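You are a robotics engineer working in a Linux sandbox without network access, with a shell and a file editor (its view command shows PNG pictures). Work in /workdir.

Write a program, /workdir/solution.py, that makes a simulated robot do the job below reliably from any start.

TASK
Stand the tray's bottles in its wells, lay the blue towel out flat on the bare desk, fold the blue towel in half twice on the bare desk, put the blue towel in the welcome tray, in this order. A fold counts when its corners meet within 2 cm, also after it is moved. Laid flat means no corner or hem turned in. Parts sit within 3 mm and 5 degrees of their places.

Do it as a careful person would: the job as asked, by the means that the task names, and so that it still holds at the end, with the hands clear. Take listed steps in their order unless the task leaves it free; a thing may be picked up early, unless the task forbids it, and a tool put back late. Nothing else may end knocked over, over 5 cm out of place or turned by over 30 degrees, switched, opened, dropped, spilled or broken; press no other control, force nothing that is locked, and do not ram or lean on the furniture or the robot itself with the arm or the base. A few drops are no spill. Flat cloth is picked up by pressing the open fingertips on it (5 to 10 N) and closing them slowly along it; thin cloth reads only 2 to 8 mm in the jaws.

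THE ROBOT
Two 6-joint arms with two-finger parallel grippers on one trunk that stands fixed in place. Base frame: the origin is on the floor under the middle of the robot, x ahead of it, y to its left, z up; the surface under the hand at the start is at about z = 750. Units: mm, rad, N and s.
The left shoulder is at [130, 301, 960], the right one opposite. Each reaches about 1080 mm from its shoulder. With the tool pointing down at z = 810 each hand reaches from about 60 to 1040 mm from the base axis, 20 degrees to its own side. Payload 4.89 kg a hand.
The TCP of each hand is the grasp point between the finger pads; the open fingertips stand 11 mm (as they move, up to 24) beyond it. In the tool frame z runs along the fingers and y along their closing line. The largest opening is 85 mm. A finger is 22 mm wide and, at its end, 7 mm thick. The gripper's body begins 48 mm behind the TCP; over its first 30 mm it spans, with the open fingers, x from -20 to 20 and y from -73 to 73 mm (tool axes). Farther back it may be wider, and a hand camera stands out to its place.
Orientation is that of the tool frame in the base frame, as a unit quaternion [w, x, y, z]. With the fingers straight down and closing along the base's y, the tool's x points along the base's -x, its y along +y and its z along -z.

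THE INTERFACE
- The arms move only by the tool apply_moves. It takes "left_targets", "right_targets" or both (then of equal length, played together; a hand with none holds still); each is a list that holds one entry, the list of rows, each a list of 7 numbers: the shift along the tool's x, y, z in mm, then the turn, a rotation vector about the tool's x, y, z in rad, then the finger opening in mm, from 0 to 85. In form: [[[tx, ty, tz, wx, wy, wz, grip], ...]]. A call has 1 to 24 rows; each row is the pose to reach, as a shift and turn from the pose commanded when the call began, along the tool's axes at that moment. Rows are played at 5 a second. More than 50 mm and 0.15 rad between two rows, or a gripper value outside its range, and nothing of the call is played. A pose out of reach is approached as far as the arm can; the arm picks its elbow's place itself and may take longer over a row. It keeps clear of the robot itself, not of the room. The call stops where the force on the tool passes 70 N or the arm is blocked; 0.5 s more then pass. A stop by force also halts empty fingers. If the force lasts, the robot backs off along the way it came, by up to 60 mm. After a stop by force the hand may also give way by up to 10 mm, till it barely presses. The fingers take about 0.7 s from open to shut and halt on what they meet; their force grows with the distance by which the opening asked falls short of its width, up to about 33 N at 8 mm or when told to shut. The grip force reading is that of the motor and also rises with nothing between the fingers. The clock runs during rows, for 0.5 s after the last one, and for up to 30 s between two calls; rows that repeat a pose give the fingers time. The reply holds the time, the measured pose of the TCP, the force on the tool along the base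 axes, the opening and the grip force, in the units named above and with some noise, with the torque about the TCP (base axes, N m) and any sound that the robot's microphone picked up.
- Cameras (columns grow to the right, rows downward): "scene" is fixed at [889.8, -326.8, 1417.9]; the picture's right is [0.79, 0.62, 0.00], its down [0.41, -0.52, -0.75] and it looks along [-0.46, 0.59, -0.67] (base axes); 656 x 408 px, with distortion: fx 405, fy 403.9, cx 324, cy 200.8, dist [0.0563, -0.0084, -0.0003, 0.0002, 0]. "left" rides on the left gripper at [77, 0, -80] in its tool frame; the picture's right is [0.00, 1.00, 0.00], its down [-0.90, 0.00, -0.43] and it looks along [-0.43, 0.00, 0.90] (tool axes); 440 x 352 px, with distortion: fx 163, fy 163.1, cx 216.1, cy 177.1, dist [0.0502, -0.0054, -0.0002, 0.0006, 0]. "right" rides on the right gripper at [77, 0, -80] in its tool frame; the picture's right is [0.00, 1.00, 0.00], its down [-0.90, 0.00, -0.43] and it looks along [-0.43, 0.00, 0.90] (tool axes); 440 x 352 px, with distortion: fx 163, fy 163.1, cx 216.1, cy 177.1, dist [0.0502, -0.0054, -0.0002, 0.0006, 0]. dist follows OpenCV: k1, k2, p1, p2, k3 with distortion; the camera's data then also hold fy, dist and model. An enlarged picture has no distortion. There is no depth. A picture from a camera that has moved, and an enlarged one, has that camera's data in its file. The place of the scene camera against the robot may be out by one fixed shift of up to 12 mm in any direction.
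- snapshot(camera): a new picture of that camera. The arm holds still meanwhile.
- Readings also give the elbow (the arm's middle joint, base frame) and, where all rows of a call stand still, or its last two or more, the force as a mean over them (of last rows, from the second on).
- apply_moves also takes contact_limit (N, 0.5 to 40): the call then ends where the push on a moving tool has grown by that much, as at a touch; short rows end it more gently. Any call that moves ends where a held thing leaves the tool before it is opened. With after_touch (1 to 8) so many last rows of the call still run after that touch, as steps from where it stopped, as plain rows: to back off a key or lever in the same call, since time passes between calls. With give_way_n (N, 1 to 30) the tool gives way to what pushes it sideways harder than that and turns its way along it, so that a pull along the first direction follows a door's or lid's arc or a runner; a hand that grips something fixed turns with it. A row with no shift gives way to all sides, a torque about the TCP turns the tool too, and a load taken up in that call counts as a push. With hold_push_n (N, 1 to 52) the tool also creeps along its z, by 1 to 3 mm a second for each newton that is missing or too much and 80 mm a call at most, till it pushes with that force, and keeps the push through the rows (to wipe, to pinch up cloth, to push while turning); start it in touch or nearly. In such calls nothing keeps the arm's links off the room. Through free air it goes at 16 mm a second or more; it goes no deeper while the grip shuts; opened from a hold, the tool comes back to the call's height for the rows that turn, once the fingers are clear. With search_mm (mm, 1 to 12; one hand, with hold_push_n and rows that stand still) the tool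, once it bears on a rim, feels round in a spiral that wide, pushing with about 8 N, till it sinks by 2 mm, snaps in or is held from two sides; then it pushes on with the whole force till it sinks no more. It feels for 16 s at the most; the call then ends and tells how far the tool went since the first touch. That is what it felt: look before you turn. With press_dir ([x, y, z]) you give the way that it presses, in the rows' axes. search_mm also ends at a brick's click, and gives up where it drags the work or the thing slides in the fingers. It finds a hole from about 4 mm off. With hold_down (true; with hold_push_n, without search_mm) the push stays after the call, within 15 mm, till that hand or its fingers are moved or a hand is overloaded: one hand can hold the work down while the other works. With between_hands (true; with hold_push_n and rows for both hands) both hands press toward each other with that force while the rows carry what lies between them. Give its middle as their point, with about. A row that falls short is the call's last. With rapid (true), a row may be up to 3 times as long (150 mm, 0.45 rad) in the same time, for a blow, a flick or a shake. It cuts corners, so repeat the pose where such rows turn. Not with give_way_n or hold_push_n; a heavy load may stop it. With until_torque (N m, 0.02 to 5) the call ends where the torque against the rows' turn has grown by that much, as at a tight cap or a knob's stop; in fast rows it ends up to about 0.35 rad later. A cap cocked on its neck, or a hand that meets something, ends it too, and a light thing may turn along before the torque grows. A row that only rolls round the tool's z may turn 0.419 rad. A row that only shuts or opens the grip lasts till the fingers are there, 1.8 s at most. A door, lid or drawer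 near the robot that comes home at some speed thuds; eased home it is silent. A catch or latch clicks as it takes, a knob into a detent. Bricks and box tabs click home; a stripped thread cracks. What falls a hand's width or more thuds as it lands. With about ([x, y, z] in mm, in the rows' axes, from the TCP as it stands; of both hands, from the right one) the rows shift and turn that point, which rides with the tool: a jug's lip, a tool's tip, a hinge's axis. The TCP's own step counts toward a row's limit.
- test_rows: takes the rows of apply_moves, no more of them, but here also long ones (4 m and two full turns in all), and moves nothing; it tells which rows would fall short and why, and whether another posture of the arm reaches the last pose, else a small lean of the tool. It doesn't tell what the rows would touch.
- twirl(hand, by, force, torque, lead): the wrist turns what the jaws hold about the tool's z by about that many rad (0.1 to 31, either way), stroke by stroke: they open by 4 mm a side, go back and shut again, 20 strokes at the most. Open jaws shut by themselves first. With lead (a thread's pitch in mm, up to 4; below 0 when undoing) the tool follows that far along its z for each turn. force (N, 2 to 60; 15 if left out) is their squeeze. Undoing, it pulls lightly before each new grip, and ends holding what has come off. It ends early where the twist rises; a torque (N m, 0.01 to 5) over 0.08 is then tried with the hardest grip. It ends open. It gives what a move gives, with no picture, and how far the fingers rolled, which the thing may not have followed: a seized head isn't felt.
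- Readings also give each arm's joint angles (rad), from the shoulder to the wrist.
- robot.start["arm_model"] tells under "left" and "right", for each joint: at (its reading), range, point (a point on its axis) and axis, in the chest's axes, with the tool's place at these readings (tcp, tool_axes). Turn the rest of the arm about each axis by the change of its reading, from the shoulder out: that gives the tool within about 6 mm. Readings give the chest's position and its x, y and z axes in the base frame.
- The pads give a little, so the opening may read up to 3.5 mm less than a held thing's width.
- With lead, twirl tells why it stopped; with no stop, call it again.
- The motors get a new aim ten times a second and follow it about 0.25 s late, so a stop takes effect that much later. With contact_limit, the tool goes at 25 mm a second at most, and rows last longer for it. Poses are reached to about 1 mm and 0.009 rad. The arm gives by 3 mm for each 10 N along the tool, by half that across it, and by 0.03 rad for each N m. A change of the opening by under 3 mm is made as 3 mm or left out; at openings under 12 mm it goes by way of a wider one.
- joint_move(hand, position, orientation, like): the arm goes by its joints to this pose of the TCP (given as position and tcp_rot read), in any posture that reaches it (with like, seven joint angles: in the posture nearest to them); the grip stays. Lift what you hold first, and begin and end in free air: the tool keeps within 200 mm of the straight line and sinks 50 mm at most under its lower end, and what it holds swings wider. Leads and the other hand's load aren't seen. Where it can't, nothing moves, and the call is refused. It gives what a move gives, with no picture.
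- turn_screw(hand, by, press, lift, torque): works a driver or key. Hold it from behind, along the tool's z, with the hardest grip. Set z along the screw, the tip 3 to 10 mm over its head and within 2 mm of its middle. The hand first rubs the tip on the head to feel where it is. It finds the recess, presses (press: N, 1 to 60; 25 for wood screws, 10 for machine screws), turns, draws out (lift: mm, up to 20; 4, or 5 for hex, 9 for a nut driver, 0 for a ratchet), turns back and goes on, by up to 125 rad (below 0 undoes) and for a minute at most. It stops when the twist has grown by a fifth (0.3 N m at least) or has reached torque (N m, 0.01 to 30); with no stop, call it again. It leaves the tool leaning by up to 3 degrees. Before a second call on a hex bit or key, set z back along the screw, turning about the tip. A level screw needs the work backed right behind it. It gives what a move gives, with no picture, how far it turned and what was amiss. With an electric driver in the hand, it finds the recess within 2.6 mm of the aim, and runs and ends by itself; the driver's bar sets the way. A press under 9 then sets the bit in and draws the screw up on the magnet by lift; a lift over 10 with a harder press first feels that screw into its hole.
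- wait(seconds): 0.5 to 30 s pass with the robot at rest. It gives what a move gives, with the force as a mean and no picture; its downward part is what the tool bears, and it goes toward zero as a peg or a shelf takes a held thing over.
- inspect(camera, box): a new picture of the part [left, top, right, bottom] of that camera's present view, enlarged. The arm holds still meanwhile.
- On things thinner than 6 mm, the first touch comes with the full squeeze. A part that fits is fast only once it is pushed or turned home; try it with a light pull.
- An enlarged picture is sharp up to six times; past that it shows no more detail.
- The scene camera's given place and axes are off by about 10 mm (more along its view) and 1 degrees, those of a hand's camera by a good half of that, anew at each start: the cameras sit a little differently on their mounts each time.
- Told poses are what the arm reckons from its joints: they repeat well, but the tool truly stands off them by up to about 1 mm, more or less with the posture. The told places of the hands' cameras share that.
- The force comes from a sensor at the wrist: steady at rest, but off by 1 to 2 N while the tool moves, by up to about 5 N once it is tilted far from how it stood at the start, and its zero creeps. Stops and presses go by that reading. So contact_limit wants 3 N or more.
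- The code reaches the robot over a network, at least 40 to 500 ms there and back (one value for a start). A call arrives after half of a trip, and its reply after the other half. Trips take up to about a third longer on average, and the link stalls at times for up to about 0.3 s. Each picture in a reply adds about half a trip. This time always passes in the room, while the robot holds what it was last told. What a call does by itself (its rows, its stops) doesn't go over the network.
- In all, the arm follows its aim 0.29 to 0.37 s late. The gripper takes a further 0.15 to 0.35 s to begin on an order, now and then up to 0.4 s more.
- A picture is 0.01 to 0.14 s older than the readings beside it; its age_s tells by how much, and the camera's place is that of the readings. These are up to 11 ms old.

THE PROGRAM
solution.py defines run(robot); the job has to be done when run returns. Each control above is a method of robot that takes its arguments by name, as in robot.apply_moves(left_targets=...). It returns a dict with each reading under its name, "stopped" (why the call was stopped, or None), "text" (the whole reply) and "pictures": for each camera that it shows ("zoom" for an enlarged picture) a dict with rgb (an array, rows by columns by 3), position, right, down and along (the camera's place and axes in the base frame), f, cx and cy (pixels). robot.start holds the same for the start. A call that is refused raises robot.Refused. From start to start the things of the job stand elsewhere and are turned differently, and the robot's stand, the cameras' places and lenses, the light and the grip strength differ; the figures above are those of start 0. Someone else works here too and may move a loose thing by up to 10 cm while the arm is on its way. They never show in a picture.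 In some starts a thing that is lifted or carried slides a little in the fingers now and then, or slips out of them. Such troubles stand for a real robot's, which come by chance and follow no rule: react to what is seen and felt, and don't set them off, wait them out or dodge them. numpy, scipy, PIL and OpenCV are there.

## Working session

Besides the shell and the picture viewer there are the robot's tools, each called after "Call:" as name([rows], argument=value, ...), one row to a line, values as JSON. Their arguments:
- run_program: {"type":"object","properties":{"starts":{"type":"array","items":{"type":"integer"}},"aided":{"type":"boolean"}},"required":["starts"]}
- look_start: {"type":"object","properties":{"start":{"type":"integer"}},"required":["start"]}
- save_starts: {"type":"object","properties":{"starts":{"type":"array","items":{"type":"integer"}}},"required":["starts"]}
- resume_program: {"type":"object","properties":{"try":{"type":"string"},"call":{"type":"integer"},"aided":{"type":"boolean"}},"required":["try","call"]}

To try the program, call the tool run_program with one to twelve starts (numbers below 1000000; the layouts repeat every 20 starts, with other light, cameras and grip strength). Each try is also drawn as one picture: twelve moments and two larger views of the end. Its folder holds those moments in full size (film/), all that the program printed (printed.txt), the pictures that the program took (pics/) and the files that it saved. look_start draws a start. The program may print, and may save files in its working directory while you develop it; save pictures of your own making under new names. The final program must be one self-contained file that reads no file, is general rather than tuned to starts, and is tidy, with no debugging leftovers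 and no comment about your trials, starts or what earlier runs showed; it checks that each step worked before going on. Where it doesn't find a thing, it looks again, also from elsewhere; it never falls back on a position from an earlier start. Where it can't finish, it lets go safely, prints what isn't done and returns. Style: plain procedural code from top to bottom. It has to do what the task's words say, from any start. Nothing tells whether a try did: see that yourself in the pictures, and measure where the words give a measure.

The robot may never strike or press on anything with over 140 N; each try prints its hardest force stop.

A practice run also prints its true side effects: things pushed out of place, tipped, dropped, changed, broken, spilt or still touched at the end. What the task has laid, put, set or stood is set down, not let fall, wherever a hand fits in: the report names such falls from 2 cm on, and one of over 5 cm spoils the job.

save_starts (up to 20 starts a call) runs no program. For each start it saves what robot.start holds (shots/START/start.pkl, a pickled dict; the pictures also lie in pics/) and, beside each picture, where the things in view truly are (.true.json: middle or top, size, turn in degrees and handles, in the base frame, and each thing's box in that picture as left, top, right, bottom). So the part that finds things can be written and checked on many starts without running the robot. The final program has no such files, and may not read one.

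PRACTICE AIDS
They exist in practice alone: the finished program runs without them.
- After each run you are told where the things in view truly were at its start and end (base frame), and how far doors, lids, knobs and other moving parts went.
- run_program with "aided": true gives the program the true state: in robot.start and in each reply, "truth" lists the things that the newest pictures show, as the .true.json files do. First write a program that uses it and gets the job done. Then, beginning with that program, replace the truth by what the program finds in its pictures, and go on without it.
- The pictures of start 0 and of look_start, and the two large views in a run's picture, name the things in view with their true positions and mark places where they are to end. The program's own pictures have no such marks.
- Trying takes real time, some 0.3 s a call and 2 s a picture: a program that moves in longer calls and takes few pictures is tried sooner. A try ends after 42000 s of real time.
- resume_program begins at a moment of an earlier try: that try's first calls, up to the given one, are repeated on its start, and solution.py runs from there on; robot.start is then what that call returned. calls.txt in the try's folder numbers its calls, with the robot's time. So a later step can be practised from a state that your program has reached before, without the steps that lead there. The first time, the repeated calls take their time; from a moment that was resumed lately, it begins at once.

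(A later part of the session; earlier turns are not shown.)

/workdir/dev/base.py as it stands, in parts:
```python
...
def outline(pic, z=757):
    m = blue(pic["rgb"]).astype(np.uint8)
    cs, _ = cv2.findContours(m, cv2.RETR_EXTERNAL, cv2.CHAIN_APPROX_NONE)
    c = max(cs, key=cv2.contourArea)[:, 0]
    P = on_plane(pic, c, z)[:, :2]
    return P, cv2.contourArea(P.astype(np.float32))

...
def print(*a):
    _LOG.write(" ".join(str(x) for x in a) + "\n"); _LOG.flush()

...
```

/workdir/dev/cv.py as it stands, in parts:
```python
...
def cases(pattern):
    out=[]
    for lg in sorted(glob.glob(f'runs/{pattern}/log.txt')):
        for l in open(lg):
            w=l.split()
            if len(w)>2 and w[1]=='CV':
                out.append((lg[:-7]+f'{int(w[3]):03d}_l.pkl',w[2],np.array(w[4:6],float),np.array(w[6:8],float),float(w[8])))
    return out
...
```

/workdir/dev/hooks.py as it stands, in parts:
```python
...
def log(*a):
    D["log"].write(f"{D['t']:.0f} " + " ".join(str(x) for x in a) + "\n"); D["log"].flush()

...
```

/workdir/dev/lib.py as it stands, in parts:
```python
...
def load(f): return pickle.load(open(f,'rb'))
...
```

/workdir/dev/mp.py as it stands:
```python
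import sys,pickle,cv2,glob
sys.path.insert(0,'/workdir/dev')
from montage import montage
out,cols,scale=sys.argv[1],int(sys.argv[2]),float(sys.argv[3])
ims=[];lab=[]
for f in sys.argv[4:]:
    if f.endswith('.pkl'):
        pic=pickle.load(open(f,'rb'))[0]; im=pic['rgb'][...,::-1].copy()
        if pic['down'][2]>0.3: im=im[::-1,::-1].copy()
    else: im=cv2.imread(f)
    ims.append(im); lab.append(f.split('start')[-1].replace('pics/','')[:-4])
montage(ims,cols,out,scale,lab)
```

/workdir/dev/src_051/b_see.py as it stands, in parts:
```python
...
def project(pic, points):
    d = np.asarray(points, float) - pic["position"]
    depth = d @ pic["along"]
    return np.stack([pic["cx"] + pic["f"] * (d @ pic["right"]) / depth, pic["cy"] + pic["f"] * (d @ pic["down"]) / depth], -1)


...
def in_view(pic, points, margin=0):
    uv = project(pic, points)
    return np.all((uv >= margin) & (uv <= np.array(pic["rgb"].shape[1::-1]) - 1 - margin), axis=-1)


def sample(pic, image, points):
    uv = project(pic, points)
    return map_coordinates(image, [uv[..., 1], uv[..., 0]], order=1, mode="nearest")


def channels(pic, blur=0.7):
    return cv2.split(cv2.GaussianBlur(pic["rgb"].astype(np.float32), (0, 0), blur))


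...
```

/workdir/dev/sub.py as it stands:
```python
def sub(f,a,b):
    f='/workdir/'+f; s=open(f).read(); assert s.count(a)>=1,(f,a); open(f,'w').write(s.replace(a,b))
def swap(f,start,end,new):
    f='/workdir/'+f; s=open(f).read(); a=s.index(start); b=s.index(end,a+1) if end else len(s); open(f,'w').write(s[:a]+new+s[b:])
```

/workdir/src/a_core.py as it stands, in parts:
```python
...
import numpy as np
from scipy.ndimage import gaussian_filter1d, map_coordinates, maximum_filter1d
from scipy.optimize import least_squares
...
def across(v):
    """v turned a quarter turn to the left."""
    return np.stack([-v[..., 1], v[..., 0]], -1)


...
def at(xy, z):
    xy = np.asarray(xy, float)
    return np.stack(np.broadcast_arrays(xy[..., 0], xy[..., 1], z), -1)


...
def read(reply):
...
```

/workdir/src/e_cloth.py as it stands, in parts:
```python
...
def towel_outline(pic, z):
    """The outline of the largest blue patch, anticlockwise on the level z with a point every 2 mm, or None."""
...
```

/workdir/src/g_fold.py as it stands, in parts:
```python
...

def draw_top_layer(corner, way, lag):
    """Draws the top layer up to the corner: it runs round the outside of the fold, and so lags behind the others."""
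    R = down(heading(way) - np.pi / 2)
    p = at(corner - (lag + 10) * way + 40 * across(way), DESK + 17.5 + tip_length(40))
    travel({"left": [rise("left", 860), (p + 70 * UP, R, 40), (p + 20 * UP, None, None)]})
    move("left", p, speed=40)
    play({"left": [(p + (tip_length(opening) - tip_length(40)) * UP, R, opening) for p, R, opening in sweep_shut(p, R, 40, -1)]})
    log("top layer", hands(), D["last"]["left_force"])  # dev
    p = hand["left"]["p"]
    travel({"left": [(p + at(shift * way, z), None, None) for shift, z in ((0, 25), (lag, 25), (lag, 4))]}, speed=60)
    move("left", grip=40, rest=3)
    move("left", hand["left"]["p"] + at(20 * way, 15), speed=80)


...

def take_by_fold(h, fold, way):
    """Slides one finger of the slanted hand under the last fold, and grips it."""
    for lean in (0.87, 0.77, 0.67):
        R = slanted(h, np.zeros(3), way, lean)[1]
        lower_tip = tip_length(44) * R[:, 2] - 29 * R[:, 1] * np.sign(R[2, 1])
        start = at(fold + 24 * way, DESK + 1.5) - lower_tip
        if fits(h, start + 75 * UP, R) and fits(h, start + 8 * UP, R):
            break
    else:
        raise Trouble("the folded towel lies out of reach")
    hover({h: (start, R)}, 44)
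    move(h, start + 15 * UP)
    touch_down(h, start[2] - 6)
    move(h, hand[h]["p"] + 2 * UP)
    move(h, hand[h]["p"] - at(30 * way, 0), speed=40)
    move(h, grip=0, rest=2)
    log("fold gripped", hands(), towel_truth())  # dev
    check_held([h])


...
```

```bash
cd /workdir && cat src/e_cloth.py src/f_flat.py; cat dev/cv.py dev/lib.py dev/sub.py; ls runs | tail -30
```

```text
# ---------------------------------------------------------------- seeing the towel

def on_desk(depth, side):
    """The point so far behind the desk's front edge and so far to the left of the tray."""
    return np.array([world["front"] + depth, world["tray_end"] + side])


def area(outline):
    return cv2.contourArea(outline.astype(np.float32), True)


def towel_outline(pic, z):
    """The outline of the largest blue patch, anticlockwise on the level z with a point every 2 mm, or None."""
    r, _, b = channels(pic)
    near = cv2.dilate(towel_mask(pic), np.ones((5, 5)))
    blueness = cv2.resize(np.where(near, (b - r) / (b + r + 10), -0.2), None, fx=3, fy=3)
    contours = cv2.findContours((blueness > 0.03).astype(np.uint8), cv2.RETR_EXTERNAL, cv2.CHAIN_APPROX_NONE)[0]
    largest = max(contours, key=cv2.contourArea, default=None)
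    if largest is None or len(largest) < 200:
        return None
    points = gaussian_filter1d(on_level(pic, (largest[:, 0] - 1) / 3, z), 2, axis=0, mode="wrap")
    points = points if area(points) > 0 else points[::-1]
    way = np.r_[0, np.cumsum(norm(np.diff(points, axis=0)))]
    return np.stack([np.interp(np.arange(0, way[-1], 2.0), way, c) for c in points.T], -1)


def survey(middle=None, z=DESK + 4):
    """The outline of the whole towel, seen from above."""
    middle = on_desk(190, 220) if middle is None else middle
    for attempt in range(8):
        h = "left" if middle[1] > world["tray"]["low"][1] else "right"
        make_way(h)
        travel({h: [rise(h, 880), (at(middle + [40, 0], min(1070 + 30 * attempt, 1150)), down(0, 0.15), 85)]}, rest=1)
        pic = picture(h, [85, 20, 355, 236])
        outline = towel_outline(pic, z)
        log("survey", None if outline is None else round(area(outline) / 1000), towel_truth())  # dev
        if outline is not None and in_view(pic, at(outline, z), 3).all():
            world["outline"] = outline
            return outline
        middle = on_desk(190, (-100, 400, -450)[attempt % 3]) if outline is None else np.clip(outline.mean(0), on_desk(40, -550), on_desk(300, 400))
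    raise Trouble("the towel was not found")


def still_there(h):
    """Whether this hand's camera shows no wood inside the outline that was last seen."""
    pic = picture(h, [60, 100, 380, 351])
    outline = world["outline"]
    inward = across(np.roll(outline, -5, 0) - np.roll(outline, 5, 0)) / 20
    inside = at(outline + 12 * inward, DESK + 4)
    inside = inside[(norm(outline - hand[h]["p"][:2]) < 170) & in_view(pic, inside)]
    r, _, b = channels(pic)
    log("still", sample(pic, (r > 1.4 * b + 6).astype(float), inside).sum().round())  # dev
    return sample(pic, (r > 1.4 * b + 6).astype(float), inside).sum() < 15


def straight_fit(points):
    """A point on the line through these points, its direction, and how far they stray from it."""
    middle = points.mean(0)
    way = np.linalg.svd(points - middle, full_matrices=False)[2][0]
    return middle, way * np.sign(way @ (points[-1] - points[0])), np.abs((points - middle) @ across(way)).max()


def tip_at(outline, i):
    """The outline's tip at this index; a square, crisp one is likely to be one of the towel's own corners."""
    a, way_in, stray_in = straight_fit(outline[np.arange(i - 22, i - 2) % len(outline)])
    b, way_out, stray_out = straight_fit(outline[np.arange(i + 3, i + 23) % len(outline)])
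    tip = {"index": i, "point": outline[i], "square": False}
    if abs(way_in @ way_out) < 0.17 and max(stray_in, stray_out) < 1.5:
        meet = a + way_in * ((b - a) @ across(way_out)) / (way_in @ across(way_out))
        if norm(outline - meet).min() < 4:
            tip.update(point=meet, square=True)
    return tip


def tips(outline):
    before, after = outline - np.roll(outline, 8, 0), np.roll(outline, -8, 0) - outline
    bend = wrap(heading(after.T) - heading(before.T))
    return [tip_at(outline, i) for i in np.flatnonzero((bend > 0.7) & (bend == maximum_filter1d(bend, 17, mode="wrap")))]


def inward_at(outline, point):
    """The direction from this point of the outline into the cloth."""
    around = point + np.array(list(product(range(-40, 41, 4), repeat=2)))
    contour = outline.astype(np.float32)
    return unit(np.mean([p for p in around if norm(p - point) < 42 and cv2.pointPolygonTest(contour, tuple(p), False) > 0], 0) - point)


def as_rectangle(outline):
    """The outline's four outermost tips, anticlockwise with a long side first, and the lengths of the sides."""
    box = cv2.boxPoints(cv2.minAreaRect(outline.astype(np.float32)))
    u, v = sorted((box[1] - box[0], box[2] - box[1]), key=norm, reverse=True)
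    u = unit(u)
    corners = np.array([tip_at(outline, np.argmax(outline @ (a * u + b * across(u))))["point"] for a, b in ((-1, -1), (1, -1), (1, 1), (-1, 1))])
    return corners, norm(np.roll(corners, -1, 0) - corners)


def far_corners(outline):
    """The right and the left end of the outline's far long side."""
    corners = as_rectangle(outline)[0]
    return corners[:2] if corners[1, 1] > corners[0, 1] else corners[2:]


def on_bare_desk(outline):
    tray = np.abs((outline - world["tray"]["middle"]) @ tray_axes()) - TRAY_HALF
    depths = outline[:, 0] - world["front"]
    return tray.max(1).min() > 2 and depths.min() > 12 and depths.max() < DESK_DEPTH - 12


def lies_flat(outline):
    """Whether the towel shows its full size and has no corner missing."""
    corners, sides = as_rectangle(outline)
    beyond = max(-cv2.pointPolygonTest(corners.astype(np.float32), tuple(point), True) for point in outline)
    log("flat?", sides.round(), round(beyond), round(area(outline) / TOWEL_LONG / TOWEL_SHORT, 3))  # dev
    return np.abs(sides - [TOWEL_LONG, TOWEL_SHORT] * 2).max() < 15 and beyond < 20 and area(outline) > 0.96 * TOWEL_LONG * TOWEL_SHORT


# ---------------------------------------------------------------- handling the towel

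HOLD_YAW = {"left": np.pi / 2, "right": -np.pi / 2}  # the jaws close along x and the cameras face each other
LEAST_SPAN = 185.0                                   # which keeps the cameras apart


def room_for_fingers(point, R, width):
    """Whether both fingertips come down on the desk or on the floor of the tray's compartment."""
    ends = point + np.array(list(product((-11, 11), (-width / 2 - 7, width / 2 + 7)))) @ R[:2, :2].T
    off_tray = (np.abs((ends - world["tray"]["middle"]) @ tray_axes()) > TRAY_HALF + 3).any(1)
    in_compartment = (np.abs((ends - compartment()) @ tray_axes()) < COMPARTMENT_HALF - 3).all()
    return in_compartment or off_tray.all() and np.all(np.abs(ends[:, 0] - world["front"] - DESK_DEPTH / 2) < DESK_DEPTH / 2 + 4)


def pinch_poses(h, point, yaw, width, freedom=0.0):
    """The (cost, position, orientation) of each way to put both fingertips on this point, about this yaw, best first."""
    poses = []
    for twist in np.arange(-int(freedom / 0.26), int(freedom / 0.26) + 1) * 0.26:
        if abs(yaw + twist) > {"left": 2.9, "right": 2.0}[h] or not room_for_fingers(point, down(yaw + twist), width):
            continue
        for lean in np.arange(-12, 13) * 0.07:
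            R = down(yaw + twist, lean, yaw + twist)
            p = at(point, DESK + 11 * abs(np.sin(lean))) - tip_length(width) * R[:, 2]
            if fits(h, p, R) and reaches(h, p + 75 * UP, R):
                poses.append((abs(twist) + abs(lean), p, R))
    return sorted(poses, key=lambda pose: pose[0])


def hands_apart(left, right):
    gaps = norm(hand_balls(*left)[:, None] - hand_balls(*right)) - HAND_BALLS[:, 3] - HAND_BALLS[:, 3:]
    return gaps.min() > 25


def pair_poses(a, b, width, freedom=0.0):
    """Poses for both hands that pinch these two points across the line between them, or None."""
    right, left = (a, b) if (b - a) @ toward(1.15) > 0 else (b, a)
    yaw = heading(left - right)
    if abs(yaw - 1.6) > 0.75 or norm(a - b) < LEAST_SPAN:
        return None
    rights, lefts = pinch_poses("right", right, yaw - np.pi, width, freedom), pinch_poses("left", left, yaw, width, freedom)
    for r, l in sorted(product(rights[:30], lefts[:30]), key=lambda pair: pair[0][0] + pair[1][0]):
        if hands_apart(l[1:], r[1:]):
            return {"left": l[1:], "right": r[1:]}
    return None


def hover(poses, width):
    """Brings the hands over their poses, and makes sure that the towel has not been moved meanwhile."""
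    travel({h: [rise(h, 900), (p + 75 * UP, R, width)] for h, (p, R) in poses.items()}, rest=1)
    if not still_there(next(iter(poses))):
        raise Moved("the towel is no longer where it was")


def pinch(poses, width, thickness=1.2):
    """Presses the open fingertips on the cloth and shuts them along it, wider if they catch less than this thickness."""
    hover(poses, width)
    travel({h: [(p + 25 * UP, None, None)] for h, (p, R) in poses.items()})
    for h, (p, R) in poses.items():
        for opening in (width, width + 14):
            touch_down(h, p[2] - 10)
            rows = [(hand[h]["p"], R, grip) for grip in (opening, opening, *np.linspace(opening - 4, 0, 8), 0)]
            play({h: rows}, hold_push_n=7, press_dir=(-R[2]).tolist())
            move(h, hand[h]["p"] + 6 * UP)
            log("pinch", hands())  # dev
            if hand[h]["opening"] > thickness:
                break
            move(h, grip=width + 14, rest=3)
            move(h, p + 25 * UP + at(7 * unit(world["outline"].mean(0) - p[:2] + 1e-6), 0) * (thickness < 3))
        else:
            raise Trouble("the jaws did not catch the towel")


def fingertips(h):
    return hand[h]["p"] + tip_length(0) * hand[h]["R"][:, 2]


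def hold_pose(h, tip, yaw=None):
    """How a hand holds the towel with its fingertips at this point: upright, or leaning outward as far as its reach asks."""
    outward = unit(tip[:2] - ARM_BASE[h])
    for lean in np.arange(0.15 * (h == "right"), 1.3, 0.05):
        R = down(HOLD_YAW[h] if yaw is None else yaw, lean, heading(outward))
        p = tip - tip_length(0) * R[:, 2]
        if reaches(h, p + at(6 * outward, 0), R):
            break
    return p, R, None


def deepest(limit, side, z):
    """How far behind the desk's front edge, up to this limit, the right hand can hold the towel."""
    depths = np.arange(limit, limit - 60, -5)
    return next((depth for depth in depths if fits("right", *hold_pose("right", at(on_desk(depth, side), z))[:2])), depths[-1])


def check_held(hands):
    if any(hand[h]["opening"] < 1.2 for h in hands):
        raise Trouble("the towel slipped out of the jaws")


def carry(paths, yaw=None, speed=120, rest=0):
    """Takes the held towel through these points."""
    travel({h: [hold_pose(h, p, yaw) for p in path] for h, path in paths.items()}, speed=speed, rest=rest)
    check_held(paths)


def lift(hands, z):
    travel({h: [rise(h, z)] for h in hands}, speed=130)
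    check_held(hands)


def lay_down(ends, way, hang, drag=60, yaw=None, floor=DESK):
    """Brushes the hanging towel's foot over the floor and lowers the rest onto it, till the fingertips are at these ends."""
    paths = {h: np.linspace(at(end - (hang + drag) * way, floor + hang + 12), at(end, floor + 18), 5) for h, end in ends.items()}
    carry({h: [path[0] + 15 * UP, path[0]] for h, path in paths.items()}, yaw, rest=3)
    carry({h: path[1:] for h, path in paths.items()}, yaw)


def let_go(hands, width, way):
    travel({h: [(None, None, width)] for h in hands}, rest=3)
    travel({h: [(hand[h]["p"] + at(15 * way, 45), None, None)] for h in hands}, speed=80)


def put_towel_down():
    """Lowers the towel onto the desk if a hand has lifted it, and frees both hands."""
    holding = [h for h in HANDS if hand[h]["grip"] == 0 and hand[h]["opening"] > 1.2 and hand[h]["p"][2] > 800]
    if holding:
        ends = {h: np.clip(fingertips(h)[:2], on_desk(220, 50 if len(holding) > 1 or h == "right" else 200), on_desk(220, 450)) for h in holding}
        route({h: [rise(h, 1000 if h == "right" else 1100), hold_pose(h, at(end, 1000)), hold_pose(h, at(end, 780))] for h, end in ends.items()}, speed=120)
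    route({h: [(None, None, 50)] for h in HANDS}, rest=3)
    route({h: [rise(h, 930)] for h in HANDS}, speed=120)


# ---------------------------------------------------------------- laying the towel flat

def edge_from(outline, tip, step, squares):
    """The far end of the fairly straight stretch of the outline that starts at this tip, and whether it is a square tip."""
    indices = (tip["index"] + step * np.arange(min(240, len(outline) // 2))) % len(outline)
    run, farthest = outline[indices] - outline[indices[0]], tip["point"]
    for k in np.flatnonzero((norm(run) > 195) & (norm(run) < TOWEL_LONG + 15)):
        inward = step * run[:k] @ across(unit(run[k]))
        if indices[k] in squares and norm(run[k]) > 220 and inward.min() > -40 and inward.max() < 70:
            return squares[indices[k]], True
        if np.abs(inward).max() < 0.06 * norm(run[k]):
            farthest = outline[indices[k]]
    return farthest, False


def hem_hold(worth, a, b, whole):
    """A hold by the ends of the stretch of hem that runs anticlockwise from a to b."""
    along = unit(b - a)
    points = np.maximum([a + 15 * along, b - 15 * along] + 24 * across(along), [world["front"] + 25, -np.inf])
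    return {"worth": worth - 0.35 * ((a + b)[0] - 2 * world["front"]), "tips": (a, b), "points": points, "width": 36, "whole": whole}


def tip_hold(outline, a, b):
    """A hold by any two tips of the outline."""
    points = a + 26 * inward_at(outline, a), b + 26 * inward_at(outline, b)
    return {"worth": norm(a - b) - 0.7 * ((a + b)[0] - 2 * world["front"]), "tips": (a, b), "points": points, "width": 42, "whole": False}


def holds(outline):
    """The most promising ways to hold the towel: by a whole long hem, a part of one, another hem, or tips far apart."""
    all_tips, shown = tips(outline), area(outline) / TOWEL_LONG / TOWEL_SHORT
    squares = {tip["index"]: tip["point"] for tip in all_tips if tip["square"] and shown > 0.36}
    found = [tip_hold(outline, a, b) for a, b in combinations([tip["point"] for tip in all_tips], 2) if 200 < norm(a - b) < 460]
    for tip in (tip for tip in all_tips if tip["index"] in squares):
        edges = {step: edge_from(outline, tip, step, squares) for step in (1, -1)}
        for step, (end, whole) in edges.items():
            length, other = norm(end - tip["point"]), norm(edges[-step][0] - tip["point"])
            is_long = length > TOWEL_SHORT + 20 or not whole and edges[-step][1] and abs(other - TOWEL_SHORT) < 20
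            is_short = whole or other > TOWEL_SHORT + 20
            if length > 0 and not (whole and step < 0):
                worth = length + (500 + 100 * whole if is_long else 150 if is_short else 300)
                found.append(hem_hold(worth, *(tip["point"], end)[::step], whole and length > TOWEL_LONG - 25))
    corners, sides = as_rectangle(outline)
    found += [hem_hold(950, corners[i], corners[i + 1], True) for i in (0, 2) if shown > 0.8 and abs(sides[i] - TOWEL_LONG) < 25]
    if shown < 0.58 and np.abs(sides[::2] - TOWEL_LONG).max() < 25:
        found.append(hem_hold(1300, *far_corners(outline), True))
    found = [hold for hold in found if max(tip[0] for tip in hold["tips"]) > world["front"] + 8 and norm(np.subtract(*hold["points"])) > LEAST_SPAN]
    found = sorted(found, key=lambda hold: -hold["worth"])[:7]
    for hold in found:
        hold["poses"] = pair_poses(*hold["points"], hold["width"], 1.3)
        if not hold["poses"]:
            hold["worth"] -= max(0.3 * hold["worth"], 60) * (1 + (not right_hand_gets(min(hold["points"], key=lambda p: p @ toward(1.15)))))
    return sorted(found, key=lambda hold: -hold["worth"])


def right_hand_gets(point):
    return point[1] < world["tray_end"] + 130 and bool(pinch_poses("right", point, -1.3, 42, 0.8))


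def hang_taut():
    """Lifts the pinched towel clear of the desk and draws it taut between the hands."""
    lift(HANDS, 900)
    right, left = fingertips("right")[:2], fingertips("left")[:2]
    span, angle = norm(left - right), heading(left - right)
    base = on_desk(90, 42)
    paths = {h: [] for h in HANDS}
    for part in (1 / 3, 2 / 3, 1):
        paths["right"].append(at(right + part * (base - right), 876 + 190 * part))
        paths["left"].append(paths["right"][-1] + at(span * toward(angle + part * (np.pi / 2 - angle)), 0))
    carry(paths, speed=150, rest=2)
    room = min(base[1] + 430, world["wall"] - 90) - hand["left"]["p"][1]
    if abs(span + 30 - TOWEL_LONG) > 6 and route({"left": [(hand["left"]["p"] + [0, room, 0], None, None)]}, speed=20, contact_limit=3):
        move("left", hand["left"]["p"] - [0, 4, 0], rest=2)
    log("taut", round(span), hands(), towel_truth())  # dev
    check_held(HANDS)


def draw_over_edge():
    """Lowers the hanging towel before the desk's edge and draws it onto the desk, which brings its free corners to the front."""
    sides = {h: fingertips(h)[1] - world["tray_end"] for h in HANDS}
    last = deepest(285, sides["right"], 770)
    for stage in (((-33, 1066), (-33, 810)), ((last - 75, 800), (last, 770))):
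        carry({h: [at(on_desk(depth, sides[h]), z) for depth, z in stage] for h in HANDS})
    let_go(HANDS, 40, toward(0))


def lay_toward_robot():
    """Lays the towel down that hangs from a long hem, that hem nearest."""
    sides = {h: fingertips(h)[1] - world["tray_end"] for h in HANDS}
    hang, last = TOWEL_SHORT - 40, 62
    drag = deepest(380, sides["right"], DESK + hang + 20) - last - hang
    lay_down({h: on_desk(last, sides[h]) for h in HANDS}, toward(np.pi), hang, drag)
    let_go(HANDS, 75, np.zeros(2))


def pinch_near(outline, point):
    """Pinches the towel's border with the left hand, as near to this point as the hand gets."""
    for tip in sorted(outline[::4], key=lambda p: norm(p - point)):
        inward = inward_at(outline, tip)
        poses = pinch_poses("left", tip + 28 * inward, wrap(heading(inward) - np.pi / 2 - 0.5, np.pi) + 0.5, 44, 0.8)
        if poses:
            return pinch({"left": poses[0][1:]}, 44)
    raise Trouble("the towel lies out of reach")


def bring_within_reach(outline, hold):
    """Drags one tip of this hold to where its hand can pinch it; gives where both tips should be then."""
    (right, right_point), (left, _) = sorted(zip(hold["tips"], hold["points"]), key=lambda pair: pair[1] @ toward(1.15))
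    if right_hand_gets(right_point):
        moved, kept, end = left, right, np.maximum(right_point + [0, np.clip(0.9 * norm(left - right), 270, 330)], on_desk(110, 0))
    else:
        moved, kept, end = right, left, on_desk(140, 55)
    log("drag", rel([moved, end]))  # dev
    pinch_near(outline, moved)
    start = fingertips("left")[:2]
    travel({"left": [(at(start, 835), None, None), (at(end, 835), None, None), (at(end, 795), None, None)]}, speed=100)
    let_go(["left"], 60, unit(end - start))
    return kept, end + 25 * unit(end - kept)


def hold_near(outline, places):
    """The hold by the tips of the outline that are nearest to these two places."""
    points = [(tip["point"], 0) for tip in tips(outline)] + [(point, 45) for point in outline[::4]]
    hold = tip_hold(outline, *(min(points, key=lambda p: norm(p[0] - place) + p[1])[0] for place in places))
    return dict(hold, poses=pair_poses(*hold["points"], hold["width"], 1.3))


def draw_out(outline):
    """Hangs the towel from its farthest tip and lays it down in a line along the desk."""
    log("draw out")  # dev
    pinch_near(outline, outline[np.argmax(norm(outline - outline.mean(0)))])
    lift(["left"], 1000)
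    carry({"left": [at(fingertips("left"), 1200), at(on_desk(150, 70), 1200)]}, 0, rest=3)
    carry({"left": [at(on_desk(150, 70), 1110), at(on_desk(150, 220), 1010), at(on_desk(150, 430), 775)]}, 0)
    let_go(["left"], 50, toward(np.pi / 2))


def lay_out_flat():
    """Spreads the towel again and again till it lies flat, its long sides along the desk; gives the first fold's poses."""
    best, stalls, drags, failures = 0, 0, 0, 0
    for _ in range(24):
        outline = survey()
        if lies_flat(outline) and on_bare_desk(outline):
            poses = midline_poses(outline)
            if poses:
                return poses
        if drags in (1, 2):
            choices = [hold_near(outline, places)]
        else:
            stalls = 0 if area(outline) > 1.03 * best else stalls + 1
            best = max(best, area(outline))
            choices = holds(outline)[max(stalls - 3, 0) + failures // 2:]
            choices = [hold for hold in choices if hold["poses"] or not drags]
        try:
            if not choices or stalls > 5:
                best, drags = 0, 0
                draw_out(outline)
            elif choices[0]["poses"]:
                log("spread", choices[0]["whole"], round(choices[0]["worth"]), rel(choices[0]["points"]), "stalls", stalls)  # dev
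                pinch(choices[0]["poses"], choices[0]["width"])
                hang_taut()
                if choices[0]["whole"] and stalls % 3 != 2:
                    lay_toward_robot()
                else:
                    draw_over_edge()
                drags = 0
            else:
                places = bring_within_reach(outline, choices[0])
                drags += 1
            failures = 0
        except Trouble as trouble:
            log("trouble", trouble, hands())  # dev
            put_towel_down()
            best, drags, failures = 0, 0, failures + 1
    raise Trouble("the towel does not lie flat")
exec(open('/workdir/dev/lib.py').read())
def cases(pattern):
    out=[]
    for lg in sorted(glob.glob(f'runs/{pattern}/log.txt')):
        for l in open(lg):
            w=l.split()
            if len(w)>2 and w[1]=='CV':
                out.append((lg[:-7]+f'{int(w[3]):03d}_l.pkl',w[2],np.array(w[4:6],float),np.array(w[6:8],float),float(w[8])))
    return out
def grid_of(corner,way,z,step=0.3):
    inward=across(way)*np.sign(way[1])
    a,s=np.arange(-85,25,step),np.arange(-25,55,step)
    return a,s,at(corner+a[None,:,None]*way+s[:,None,None]*inward,z),inward
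import os,sys,glob,pickle,numpy as np,cv2
sys.path.insert(0,'/workdir/dev')
os.chdir('/tmp')
exec(''.join(open(f).read() for f in sorted(glob.glob('/workdir/src/*.py'))+['/workdir/dev/hooks.py']))
os.chdir('/workdir')
from lay import lay
np.set_printoptions(precision=1,suppress=True,linewidth=200)
def load(f): return pickle.load(open(f,'rb'))
def set_layout(s):
    f,Y0,w,tr,cs,d=lay(s)
    u = toward(np.radians(tr["yaw"])); v = across(u) * np.sign(across(u)[0])
    note_tray(np.array([tr["centre"][:2] + 132 * u + k * 63 * v for k in (-1, 0, 1)]), -u)
    world.update(front=d[0] - 225, wall=d[1] + 642)
def sub(f,a,b):
    f='/workdir/'+f; s=open(f).read(); assert s.count(a)>=1,(f,a); open(f,'w').write(s.replace(a,b))
def swap(f,start,end,new):
    f='/workdir/'+f; s=open(f).read(); a=s.index(start); b=s.index(end,a+1) if end else len(s); open(f,'w').write(s[:a]+new+s[b:])
033_start11
034_start11
035_start0
035_start1
035_start11
035_start17
035_start18
035_start6
036_start11
037_start6
038_start11
039_start11
040_start6
041_start11
042_start6
043_start6
044_start6
045_start6
046_start11
047_start6
048_start11
049_start6
050_start11
051_start1
052_start18
053_start18
054_start18
055_start18
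056_start18
057_start18
```

```bash
cd /workdir && python3 - <<'E'
exec(open('dev/cv.py').read())
C=cases('*')
for c in C:
    pic,tr,hd,w=load(c[0])
    t=[t for t in tr if t['name']=='blue towel']
    if not t: print(c[0],c[1],'no truth'); continue
    cs=np.array(t[0]['own_corners']); cs=cs[np.argsort(cs[:,2])]
    way=c[3]; inw=across(way)*np.sign(way[1])
    l=(cs[:,:2]-c[2])@np.c_[way,inw]
    print(c[0],c[1],pic['rgb'].shape,[ (round(a),round(b),round(z-750)) for (a,b),z in zip(l,cs[:,2]) if abs(a)<120])
E
cat runs/057_start18/log.txt | cut -c1-220; cat dev/lastn.sh dev/lg.sh; nproc; free -g
```

```text
runs/052_start18/021_l.pkl f1r (351, 440, 3) [(-3, -3, 3), (4, 1, 6)]
runs/053_start18/021_l.pkl f1r (351, 440, 3) [(-7, 0, 3), (-1, 1, 8)]
runs/053_start18/024_l.pkl f1l (351, 440, 3) [(2, 11, 3), (0, -3, 3)]
runs/053_start18/036_l.pkl f2 (351, 440, 3) [(-1, 10, 3), (-3, -4, 3), (-6, -6, 19), (-27, -6, 26)]
runs/053_start18/046_l.pkl fix (351, 440, 3) [(-2, 8, 3), (-5, -6, 3), (-8, -8, 18), (-18, -7, 23)]
runs/054_start18/027_l.pkl tray (351, 440, 3) [(-3, 6, 9), (4, -5, 12), (-23, 0, 24), (-60, -7, 29)]
runs/055_start18/028_l.pkl tray (351, 440, 3) [(6, 11, 9), (5, -3, 10), (-11, -4, 25), (-30, -6, 29)]
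766 touch l[186,-214,782]o=85.0 r[7,-808,1058]o=85.0 [0.2, 0.6, 2.4]
768 raised l[186,-214,784]o=85.0 r[7,-808,1058]o=85.0 [0.6, 0.3, 1.1]
770 stroked l[185,-189,784]o=85.0 r[7,-808,1058]o=85.0 [1.2, -1.0, 1.9]
770 s l[185,-189,784]o=85.0 r[7,-808,1058]o=85.0 open 0.27 top 791 [[231,-131,759],[246,-169,772],[237,-136,771],[239,-119,762]] SPREAD 51
774 survey 30 open 0.27 top 791 [[231,-131,759],[247,-166,778],[235,-135,773],[239,-119,762]] SPREAD 50
774 FIX call 8 len 212 widths [148, 147, 149] sides [191, 133, 212, 147] area 0.258 along [-7, -19, -3, 29] across [-7, 2, -3, 8] XY 48 3D 50 z [9, 12, 23, 28]
774 open 0.27 top 791 [[231,-131,759],[247,-166,778],[235,-135,773],[239,-119,762]] SPREAD 50
781 touch l[187,-194,782]o=85.0 r[7,-808,1058]o=85.0 [-0.6, 1.4, 3.1]
783 raised l[186,-194,784]o=85.0 r[7,-808,1058]o=85.0 [1.0, 0.2, 1.5]
785 stroked l[185,-169,784]o=85.0 r[7,-808,1058]o=85.0 [0.4, -1.8, 1.8]
785 s l[185,-169,784]o=85.0 r[7,-808,1058]o=85.0 open 0.27 top 789 [[231,-131,759],[246,-150,773],[236,-131,771],[239,-119,762]] SPREAD 34
789 survey 30 open 0.27 top 789 [[231,-131,759],[245,-149,778],[235,-131,774],[239,-119,762]] SPREAD 35
789 FIX call 15 len 207 widths [156, 146, 151] sides [189, 143, 194, 147] area 0.254 along [-2, -13, -2, 17] across [-6, 2, -2, 6] XY 31 3D 35 z [9, 12, 24, 28]
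789 open 0.27 top 789 [[231,-131,759],[245,-149,778],[235,-131,774],[239,-119,762]] SPREAD 35
796 touch l[184,-175,782]o=85.0 r[7,-808,1058]o=85.0 [-0.5, 0.7, 3.4]
798 raised l[183,-175,784]o=85.0 r[7,-808,1058]o=85.0 [0.2, 0.6, 1.4]
800 stroked l[183,-150,784]o=85.0 r[7,-808,1058]o=85.0 [1.1, -0.7, 1.7]
800 s l[183,-150,784]o=85.0 r[7,-808,1058]o=85.0 open 0.26 top 793 [[231,-130,758],[245,-134,773],[234,-120,768],[239,-119,762]] SPREAD 21
804 survey 29 open 0.26 top 792 [[231,-131,759],[233,-126,779],[234,-119,773],[239,-119,762]] SPREAD 21
804 FIX call 22 len 202 widths [149, 148, 152] sides [187, 147, 188, 149] area 0.247 along [7, -4, -5, 2] across [-4, 5, 0, -1] XY 14 3D 21 z [9, 12, 23, 29]
804 open 0.26 top 792 [[231,-131,759],[233,-126,779],[234,-119,773],[239,-119,762]] SPREAD 21
#!/bin/bash
# dev/lastn.sh nruns npics
cd /workdir; F=""
for R in $(ls -d runs/* | tail -${1:-1}); do echo "## $R"; grep -v " still \| survey " $R/log.txt | cut -c1-${3:-260}; F="$F $(ls $R/*_s.pkl 2>/dev/null) $(ls $R/*_[lr].pkl | tail -${2:-3})"; done
python3 dev/mp.py view/a.png ${4:-4} ${5:-0.7} $F
#!/bin/bash
# dev/lg.sh run [from-marker]
cd /workdir; for d in runs/$1_*; do echo "## $d"; sed -n "/${2:-=== flat}/,\$p" $d/log.txt | grep -v " still \| pinch " | cut -c1-${3:-170}; done
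2
               total        used        free      shared  buff/cache   available
Mem:               3           0           3           0           0           3
Swap:              0           0           0
```

```bash
cd /workdir && python3 - <<'E'
exec(open('dev/cv.py').read())
C=cases('*')[2:]
ims=[]
for c in C:
    pic,tr,hd,w=load(c[0])
    t=[t for t in tr if t['name']=='blue towel']
    cs=np.array(t[0]['own_corners']); cs=cs[np.argsort(cs[:,2])]
    im=pic['rgb'].copy()
    for k,p in enumerate(cs):
        u=project(pic,p)
        cv2.circle(im,(int(u[0]),int(u[1])),3,[(255,0,0),(255,255,0),(0,255,0),(255,0,255)][k],1)
    ims.append(im)
ims.append(ims[0]*0)
cv2.imwrite('view/a.png',np.vstack([np.hstack(ims[:3]),np.hstack(ims[3:6])])[...,::-1])
E
```

```text
(no output)
```

View /workdir/view/a.png

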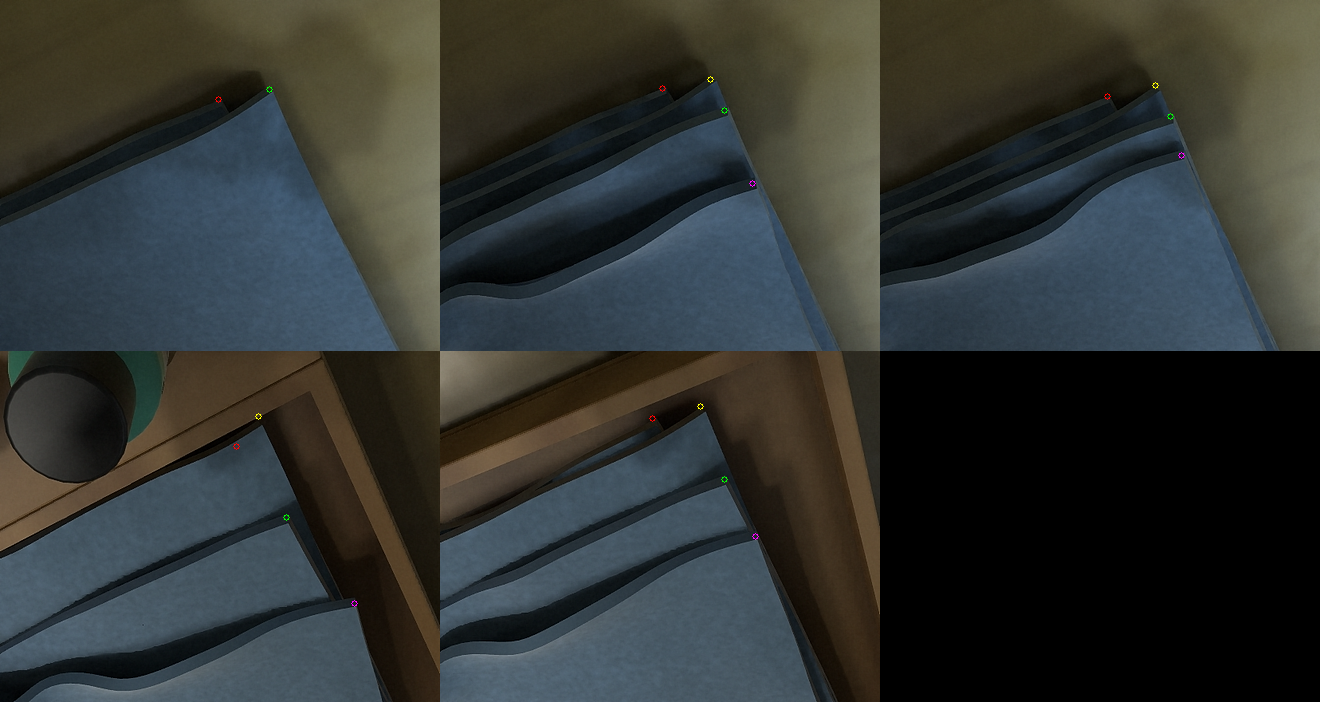

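```bash
cd /workdir && for d in runs/03[4-9]_* runs/04* runs/05*; do grep -h "FOLD1\|FOLD2\|TRAY\|PATTED\|FIX" $d/log.txt | sed "s|^|${d#runs/} |" | sed 's/call [0-9]* //; s/sides \[[^]]*\] //' | cut -c1-190; done
```

```text
035_start11 323 FOLD1 len 399 widths [148, 148, 145] area 0.497 top-bottom [-1, -6] [-2, -8] z [3, 5, 9, 9]
035_start11 362 FOLD2 len 207 widths [161, 152, 144] area 0.257 along [9, -3, -12, 6] across [14, 2, -15, -1] XY 36 3D 38 z [4, 11, 17, 17]
035_start11 387 TRAY len 205 widths [155, 150, 142] area 0.250 along [3, -3, 10, -10] across [12, 3, -1, -14] XY 30 3D 33 z [10, 17, 23, 24]
035_start17 892 FOLD1 len 395 widths [139, 147, 147] area 0.482 top-bottom [4, -8] [2, 15] z [3, 7, 7, 14]
035_start17 937 FOLD2 len 219 widths [151, 151, 148] area 0.268 along [2, -21, 9, 11] across [2, -7, 3, 2] XY 33 3D 38 z [4, 6, 17, 25]
035_start18 651 FOLD1 len 395 widths [146, 144, 144] area 0.480 top-bottom [-5, 8] [-4, 5] z [3, 4, 7, 10]
035_start18 697 FOLD2 len 206 widths [159, 149, 144] area 0.251 along [10, -2, -11, 3] across [10, 8, -8, -9] XY 28 3D 29 z [3, 7, 13, 20]
035_start18 732 TRAY len 210 widths [161, 147, 143] area 0.255 along [12, -4, -10, 3] across [9, 8, -8, -9] XY 29 3D 29 z [11, 17, 18, 26]
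035_start6 392 FOLD1 len 396 widths [150, 148, 147] area 0.491 top-bottom [-3, -2] [-2, -8] z [3, 3, 9, 9]
035_start6 429 FOLD2 len 206 widths [162, 153, 144] area 0.256 along [9, -2, -10, 4] across [12, 8, -15, -5] XY 33 3D 35 z [3, 9, 14, 20]
035_start6 452 TRAY len 208 widths [160, 152, 144] area 0.257 along [8, -3, -9, 4] across [11, 7, -14, -5] XY 30 3D 32 z [9, 15, 21, 26]
036_start11 358 FOLD2 len 204 widths [156, 151, 145] area 0.256 along [10, 1, -7, -4] across [9, -2, -8, 0] XY 24 3D 27 z [3, 8, 16, 19]
037_start6 427 FOLD2 len 216 widths [152, 148, 144] area 0.261 along [-23, 13, 12, -2] across [-13, 4, 2, 6] XY 40 3D 40 z [3, 3, 10, 15]
038_start11 350 FOLD2 len 202 widths [144, 145, 148] area 0.240 along [-10, -8, 2, 16] across [-4, 4, 2, -3] XY 26 3D 38 z [4, 9, 23, 31]
039_start11 350 FOLD2 len 205 widths [149, 142, 146] area 0.245 along [0, 2, -7, 6] across [-2, 5, 0, -3] XY 13 3D 26 z [4, 9, 19, 29]
041_start11 349 FOLD2 len 205 widths [145, 145, 149] area 0.246 along [2, 4, -9, 4] across [-5, 3, 3, -2] XY 14 3D 25 z [4, 9, 19, 29]
041_start11 382 TRAY len 203 widths [144, 120, 138] area 0.210 along [2, 2, -10, 6] across [-2, 5, 0, -3] XY 16 3D 26 z [9, 15, 25, 35]
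042_start6 422 FOLD2 len 208 widths [146, 145, 147] area 0.246 along [-3, -1, -14, 19] across [-2, 6, 1, -5] XY 34 3D 35 z [3, 8, 15, 26]
042_start6 455 TRAY len 205 widths [150, 147, 146] area 0.250 along [-9, -4, -8, 21] across [-2, 6, 0, -5] XY 30 3D 37 z [9, 15, 21, 31]
043_start6 417 FOLD2 len 196 widths [145, 146, 148] area 0.241 along [-16, -13, -24, 53] across [-4, 4, 2, -2] XY 78 3D 80 z [3, 9, 25, 42]
044_start6 417 FOLD2 len 206 widths [148, 145, 148] area 0.247 along [0, 3, -14, 11] across [-4, 4, -1, 1] XY 25 3D 28 z [3, 9, 21, 28]
045_start6 394 FOLD1 len 402 widths [147, 145, 154] area 0.493 top-bottom [12, -4] [12, 22] z [3, 3, 9, 10]
045_start6 418 FOLD2 len 205 widths [151, 146, 150] area 0.251 along [12, -1, -8, -4] across [9, -13, 4, 0] XY 26 3D 26 z [3, 8, 9, 21]
046_start11 324 FOLD1 len 398 widths [148, 146, 148] area 0.490 top-bottom [2, -2] [1, -5] z [3, 3, 8, 10]
046_start11 349 FOLD2 len 206 widths [146, 141, 148] area 0.245 along [4, 3, -12, 6] across [-1, 5, 0, -3] XY 18 3D 25 z [3, 9, 19, 28]
047_start6 391 FOLD1 len 397 widths [134, 148, 144] area 0.484 top-bottom [-3, -4] [-3, -8] z [3, 3, 9, 9]
047_start6 415 FOLD2 len 204 widths [154, 143, 146] area 0.247 along [-4, -1, -8, 14] across [0, 7, -4, -4] XY 22 3D 30 z [3, 9, 21, 27]
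047_start6 432 FIXED len 191 widths [153, 145, 148] area 0.237 along [1, 3, -4, 1] across [1, 7, -4, -3] XY 13 3D 26 z [3, 9, 15, 29]
048_start11 322 FOLD1 len 398 widths [144, 149, 147] area 0.496 top-bottom [-1, -7] [-1, -7] z [3, 5, 9, 9]
048_start11 347 FOLD2 len 204 widths [155, 145, 145] area 0.240 along [-3, 0, -9, 12] across [0, 8, -3, -5] XY 21 3D 28 z [4, 9, 23, 28]
048_start11 370 FIXED len 201 widths [150, 142, 144] area 0.232 along [-6, 10, -12, 8] across [6, 0, -2, -3] XY 22 3D 41 z [5, 8, 15, 42]
049_start6 399 FOLD1 len 397 widths [138, 148, 145] area 0.489 top-bottom [-2, -3] [-3, -7] z [3, 3, 9, 9]
049_start6 420 FOLD2 len 200 widths [149, 146, 149] area 0.245 along [-8, -6, -1, 16] across [-2, 5, 0, -3] XY 24 3D 34 z [3, 9, 16, 27]
049_start6 443 FIXED len 195 widths [148, 147, 150] area 0.241 along [-5, -3, 2, 7] across [-3, 4, 0, -1] XY 12 3D 27 z [3, 9, 16, 27]
049_start6 453 PATTED len 195 widths [147, 147, 150] area 0.241 along [-6, -3, 2, 6] across [-3, 5, -1, -1] XY 12 3D 24 z [3, 9, 16, 23]
050_start11 327 FOLD1 len 399 widths [145, 149, 145] area 0.497 top-bottom [-1, -7] [-2, -9] z [3, 5, 8, 9]
050_start11 354 FOLD2 len 200 widths [153, 143, 147] area 0.240 along [-5, -3, -4, 12] across [0, 9, -1, -7] XY 22 3D 31 z [4, 8, 19, 28]
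050_start11 373 FIXED len 193 widths [153, 145, 146] area 0.234 along [-1, 1, -1, 1] across [0, 8, -1, -6] XY 14 3D 28 z [4, 9, 18, 31]
050_start11 384 PATTED len 192 widths [153, 145, 148] area 0.237 along [-1, 1, -1, 1] across [-1, 7, -2, -5] XY 12 3D 21 z [4, 9, 17, 25]
052_start18 648 FOLD1 len 396 widths [146, 147, 147] area 0.487 top-bottom [-7, 5] [-5, -11] z [3, 3, 6, 6]
053_start18 646 FOLD1 len 395 widths [144, 149, 146] area 0.488 top-bottom [-6, 1] [-3, -14] z [3, 3, 3, 8]
053_start18 684 FOLD2 len 203 widths [150, 150, 150] area 0.250 along [-9, -6, -3, 18] across [-12, 2, 4, 5] XY 31 3D 39 z [3, 3, 19, 26]
053_start18 721 PATTED len 196 widths [150, 151, 152] area 0.244 along [-6, -3, 0, 10] across [-11, 3, 5, 4] XY 22 3D 30 z [3, 3, 18, 23]
054_start18 756 TRAY len 219 widths [147, 149, 145] area 0.267 along [-17, -24, 3, 39] across [-8, 2, -1, 7] XY 63 3D 66 z [9, 12, 24, 29]
055_start18 785 TRAY len 206 widths [148, 147, 149] area 0.252 along [-14, -12, 4, 23] across [-11, 3, 3, 5] XY 40 3D 45 z [9, 10, 25, 29]
056_start18 754 TRAY len 208 widths [144, 147, 147] area 0.250 along [-19, -6, 2, 23] across [-6, 1, 0, 5] XY 44 3D 48 z [9, 13, 24, 28]
057_start18 774 FIX len 212 widths [148, 147, 149] area 0.258 along [-7, -19, -3, 29] across [-7, 2, -3, 8] XY 48 3D 50 z [9, 12, 23, 28]
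057_start18 789 FIX len 207 widths [156, 146, 151] area 0.254 along [-2, -13, -2, 17] across [-6, 2, -2, 6] XY 31 3D 35 z [9, 12, 24, 28]
057_start18 804 FIX len 202 widths [149, 148, 152] area 0.247 along [7, -4, -5, 2] across [-4, 5, 0, -1] XY 14 3D 21 z [9, 12, 23, 29]
```

```bash
cd /workdir && cp -r src dev/src_057 && cat > /tmp/e.py <<'E'
exec(open('/workdir/dev/sub.py').read())
swap('src/g_fold.py','def draw_top_layer','def take_by_fold','''def hem_corner(outline, way):
    """The far corner at the end that this way points to."""
    return outline[np.argmax(outline @ (way - across(way)))]


def top_corner(pic, base, way, z):
    """The corner of the top layer, or None: each layer's end shows as a sharp line, and the top one's is the innermost."""
    alongs, sides = np.arange(-75, 15, 0.33), np.arange(-22, 36, 0.33)
    grid = at(base + alongs[:, None, None] * way + sides[:, None] * across(way), z)
    shade = sample(pic, np.log(channels(pic)[2] + 8), grid)
    along, sideways = (np.abs(gaussian_filter(shade, (2, 3), order=order, mode="nearest")) for order in ((1, 0), (0, 1)))
    count, labels, stats, _ = cv2.connectedComponentsWithStats(((along > 0.03) & (along > sideways) & in_view(pic, grid, 6)).astype(np.uint8))
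    lines = [np.argwhere(labels == i) for i in range(1, count) if stats[i, cv2.CC_STAT_WIDTH] > 40]
    if not lines:
        return None
    line = min(lines, key=lambda points: points[:, 0].min())
    end = line[line[:, 1] < line[:, 1].min() + 6]
    return grid[end[:, 0].min() + 4, end[:, 1].min() + 3, :2]


''')
sub('src/a_core.py','import gaussian_filter1d,','import gaussian_filter, gaussian_filter1d,')
E
python3 /tmp/e.py; cat > dev/cv2.py <<'E'
exec(open('/workdir/dev/cv.py').read())
C=[c for p in sys.argv[1:] for c in cases(p) if not c[1].startswith('f1')]
ims=[]
for c in C:
    pic,tr,hd,w=load(c[0])
    t=[t for t in tr if t['name']=='blue towel']
    cs=np.array(t[0]['own_corners']); cs=cs[np.argsort(cs[:,2])]
    way=c[3]; floor=c[4]-20; A=np.c_[way,across(way)]
    base=hem_corner(towel_outline(pic,floor+4),way)
    T=top_corner(pic,base,way,floor+24)
    print(c[0],c[1],((cs[:,:2]-base)@A).round().astype(int).tolist(),(cs[:,2]-floor).round().tolist(),None if T is None else ((T-base)@A).round())
    im=(255*(pic['rgb']/255)**0.7).astype(np.uint8)
    for k,p in enumerate(cs):
        u=project(pic,p)
        cv2.circle(im,(int(u[0]),int(u[1])),3,[(255,0,0),(255,255,0),(0,255,0),(255,0,255)][k],1)
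    for p in [at(base,floor+4)]+([] if T is None else [at(T,floor+24)]):
        u=project(pic,p); cv2.drawMarker(im,(int(u[0]),int(u[1])),(255,255,255),cv2.MARKER_CROSS,9)
    cv2.putText(im,c[0][5:-6],(4,14),0,0.45,(255,255,255))
    ims.append(cv2.resize(im,(440,351)))
ims=ims[-12:]
while len(ims)%4: ims.append(ims[0]*0)
cv2.imwrite('view/a.png',np.vstack([np.hstack(ims[i:i+4]) for i in range(0,len(ims),4)])[...,::-1])
E
python3 dev/cv2.py '05*'
```

```text
Traceback (most recent call last):
  File "/workdir/dev/cv2.py", line 1, in <module>
    exec(open('/workdir/dev/cv.py').read())
    ~~~~^^^^^^^^^^^^^^^^^^^^^^^^^^^^^^^^^^^
  File "<string>", line 1, in <module>
  File "<string>", line 1, in <module>
  File "/workdir/dev/cv2.py", line 9, in <module>
    base=hem_corner(towel_outline(pic,floor+4),way)
                    ~~~~~~~~~~~~~^^^^^^^^^^^^^
  File "<string>", line 686, in towel_outline
  File "<string>", line 298, in channels
AttributeError: module 'cv2' has no attribute 'split' (consider renaming '/workdir/dev/cv2.py' if it has the same name as a library you intended to import)
```

View /workdir/view/a.png

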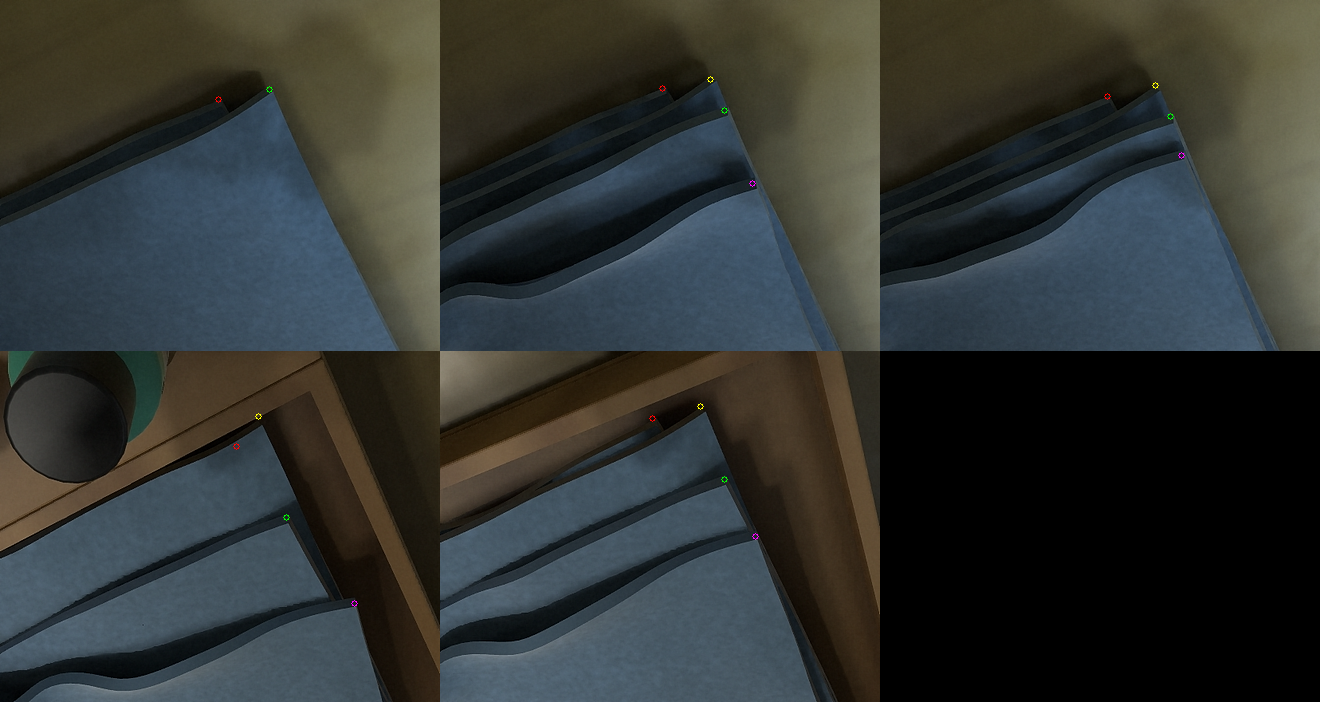

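```bash
cd /workdir && mv dev/cv2.py dev/tc.py && rm -rf dev/__pycache__/cv2* && python3 dev/tc.py '05*'
```

```text
runs/053_start18/036_l.pkl f2 [[3, 15], [1, 1], [-2, -1], [-23, -1]] [3.0, 3.0, 19.0, 26.0] [-26.  -2.]
runs/053_start18/046_l.pkl fix [[4, 14], [1, 0], [-2, -2], [-12, -1]] [3.0, 3.0, 18.0, 23.0] [-12.  -1.]
runs/054_start18/027_l.pkl tray [[-3, 9], [3, -1], [-23, 4], [-60, -3]] [3.0, 6.0, 18.0, 23.0] [-59.  -1.]
runs/055_start18/028_l.pkl tray [[4, 15], [2, 1], [-14, 0], [-32, -3]] [3.0, 4.0, 19.0, 23.0] [-32.  -2.]
```

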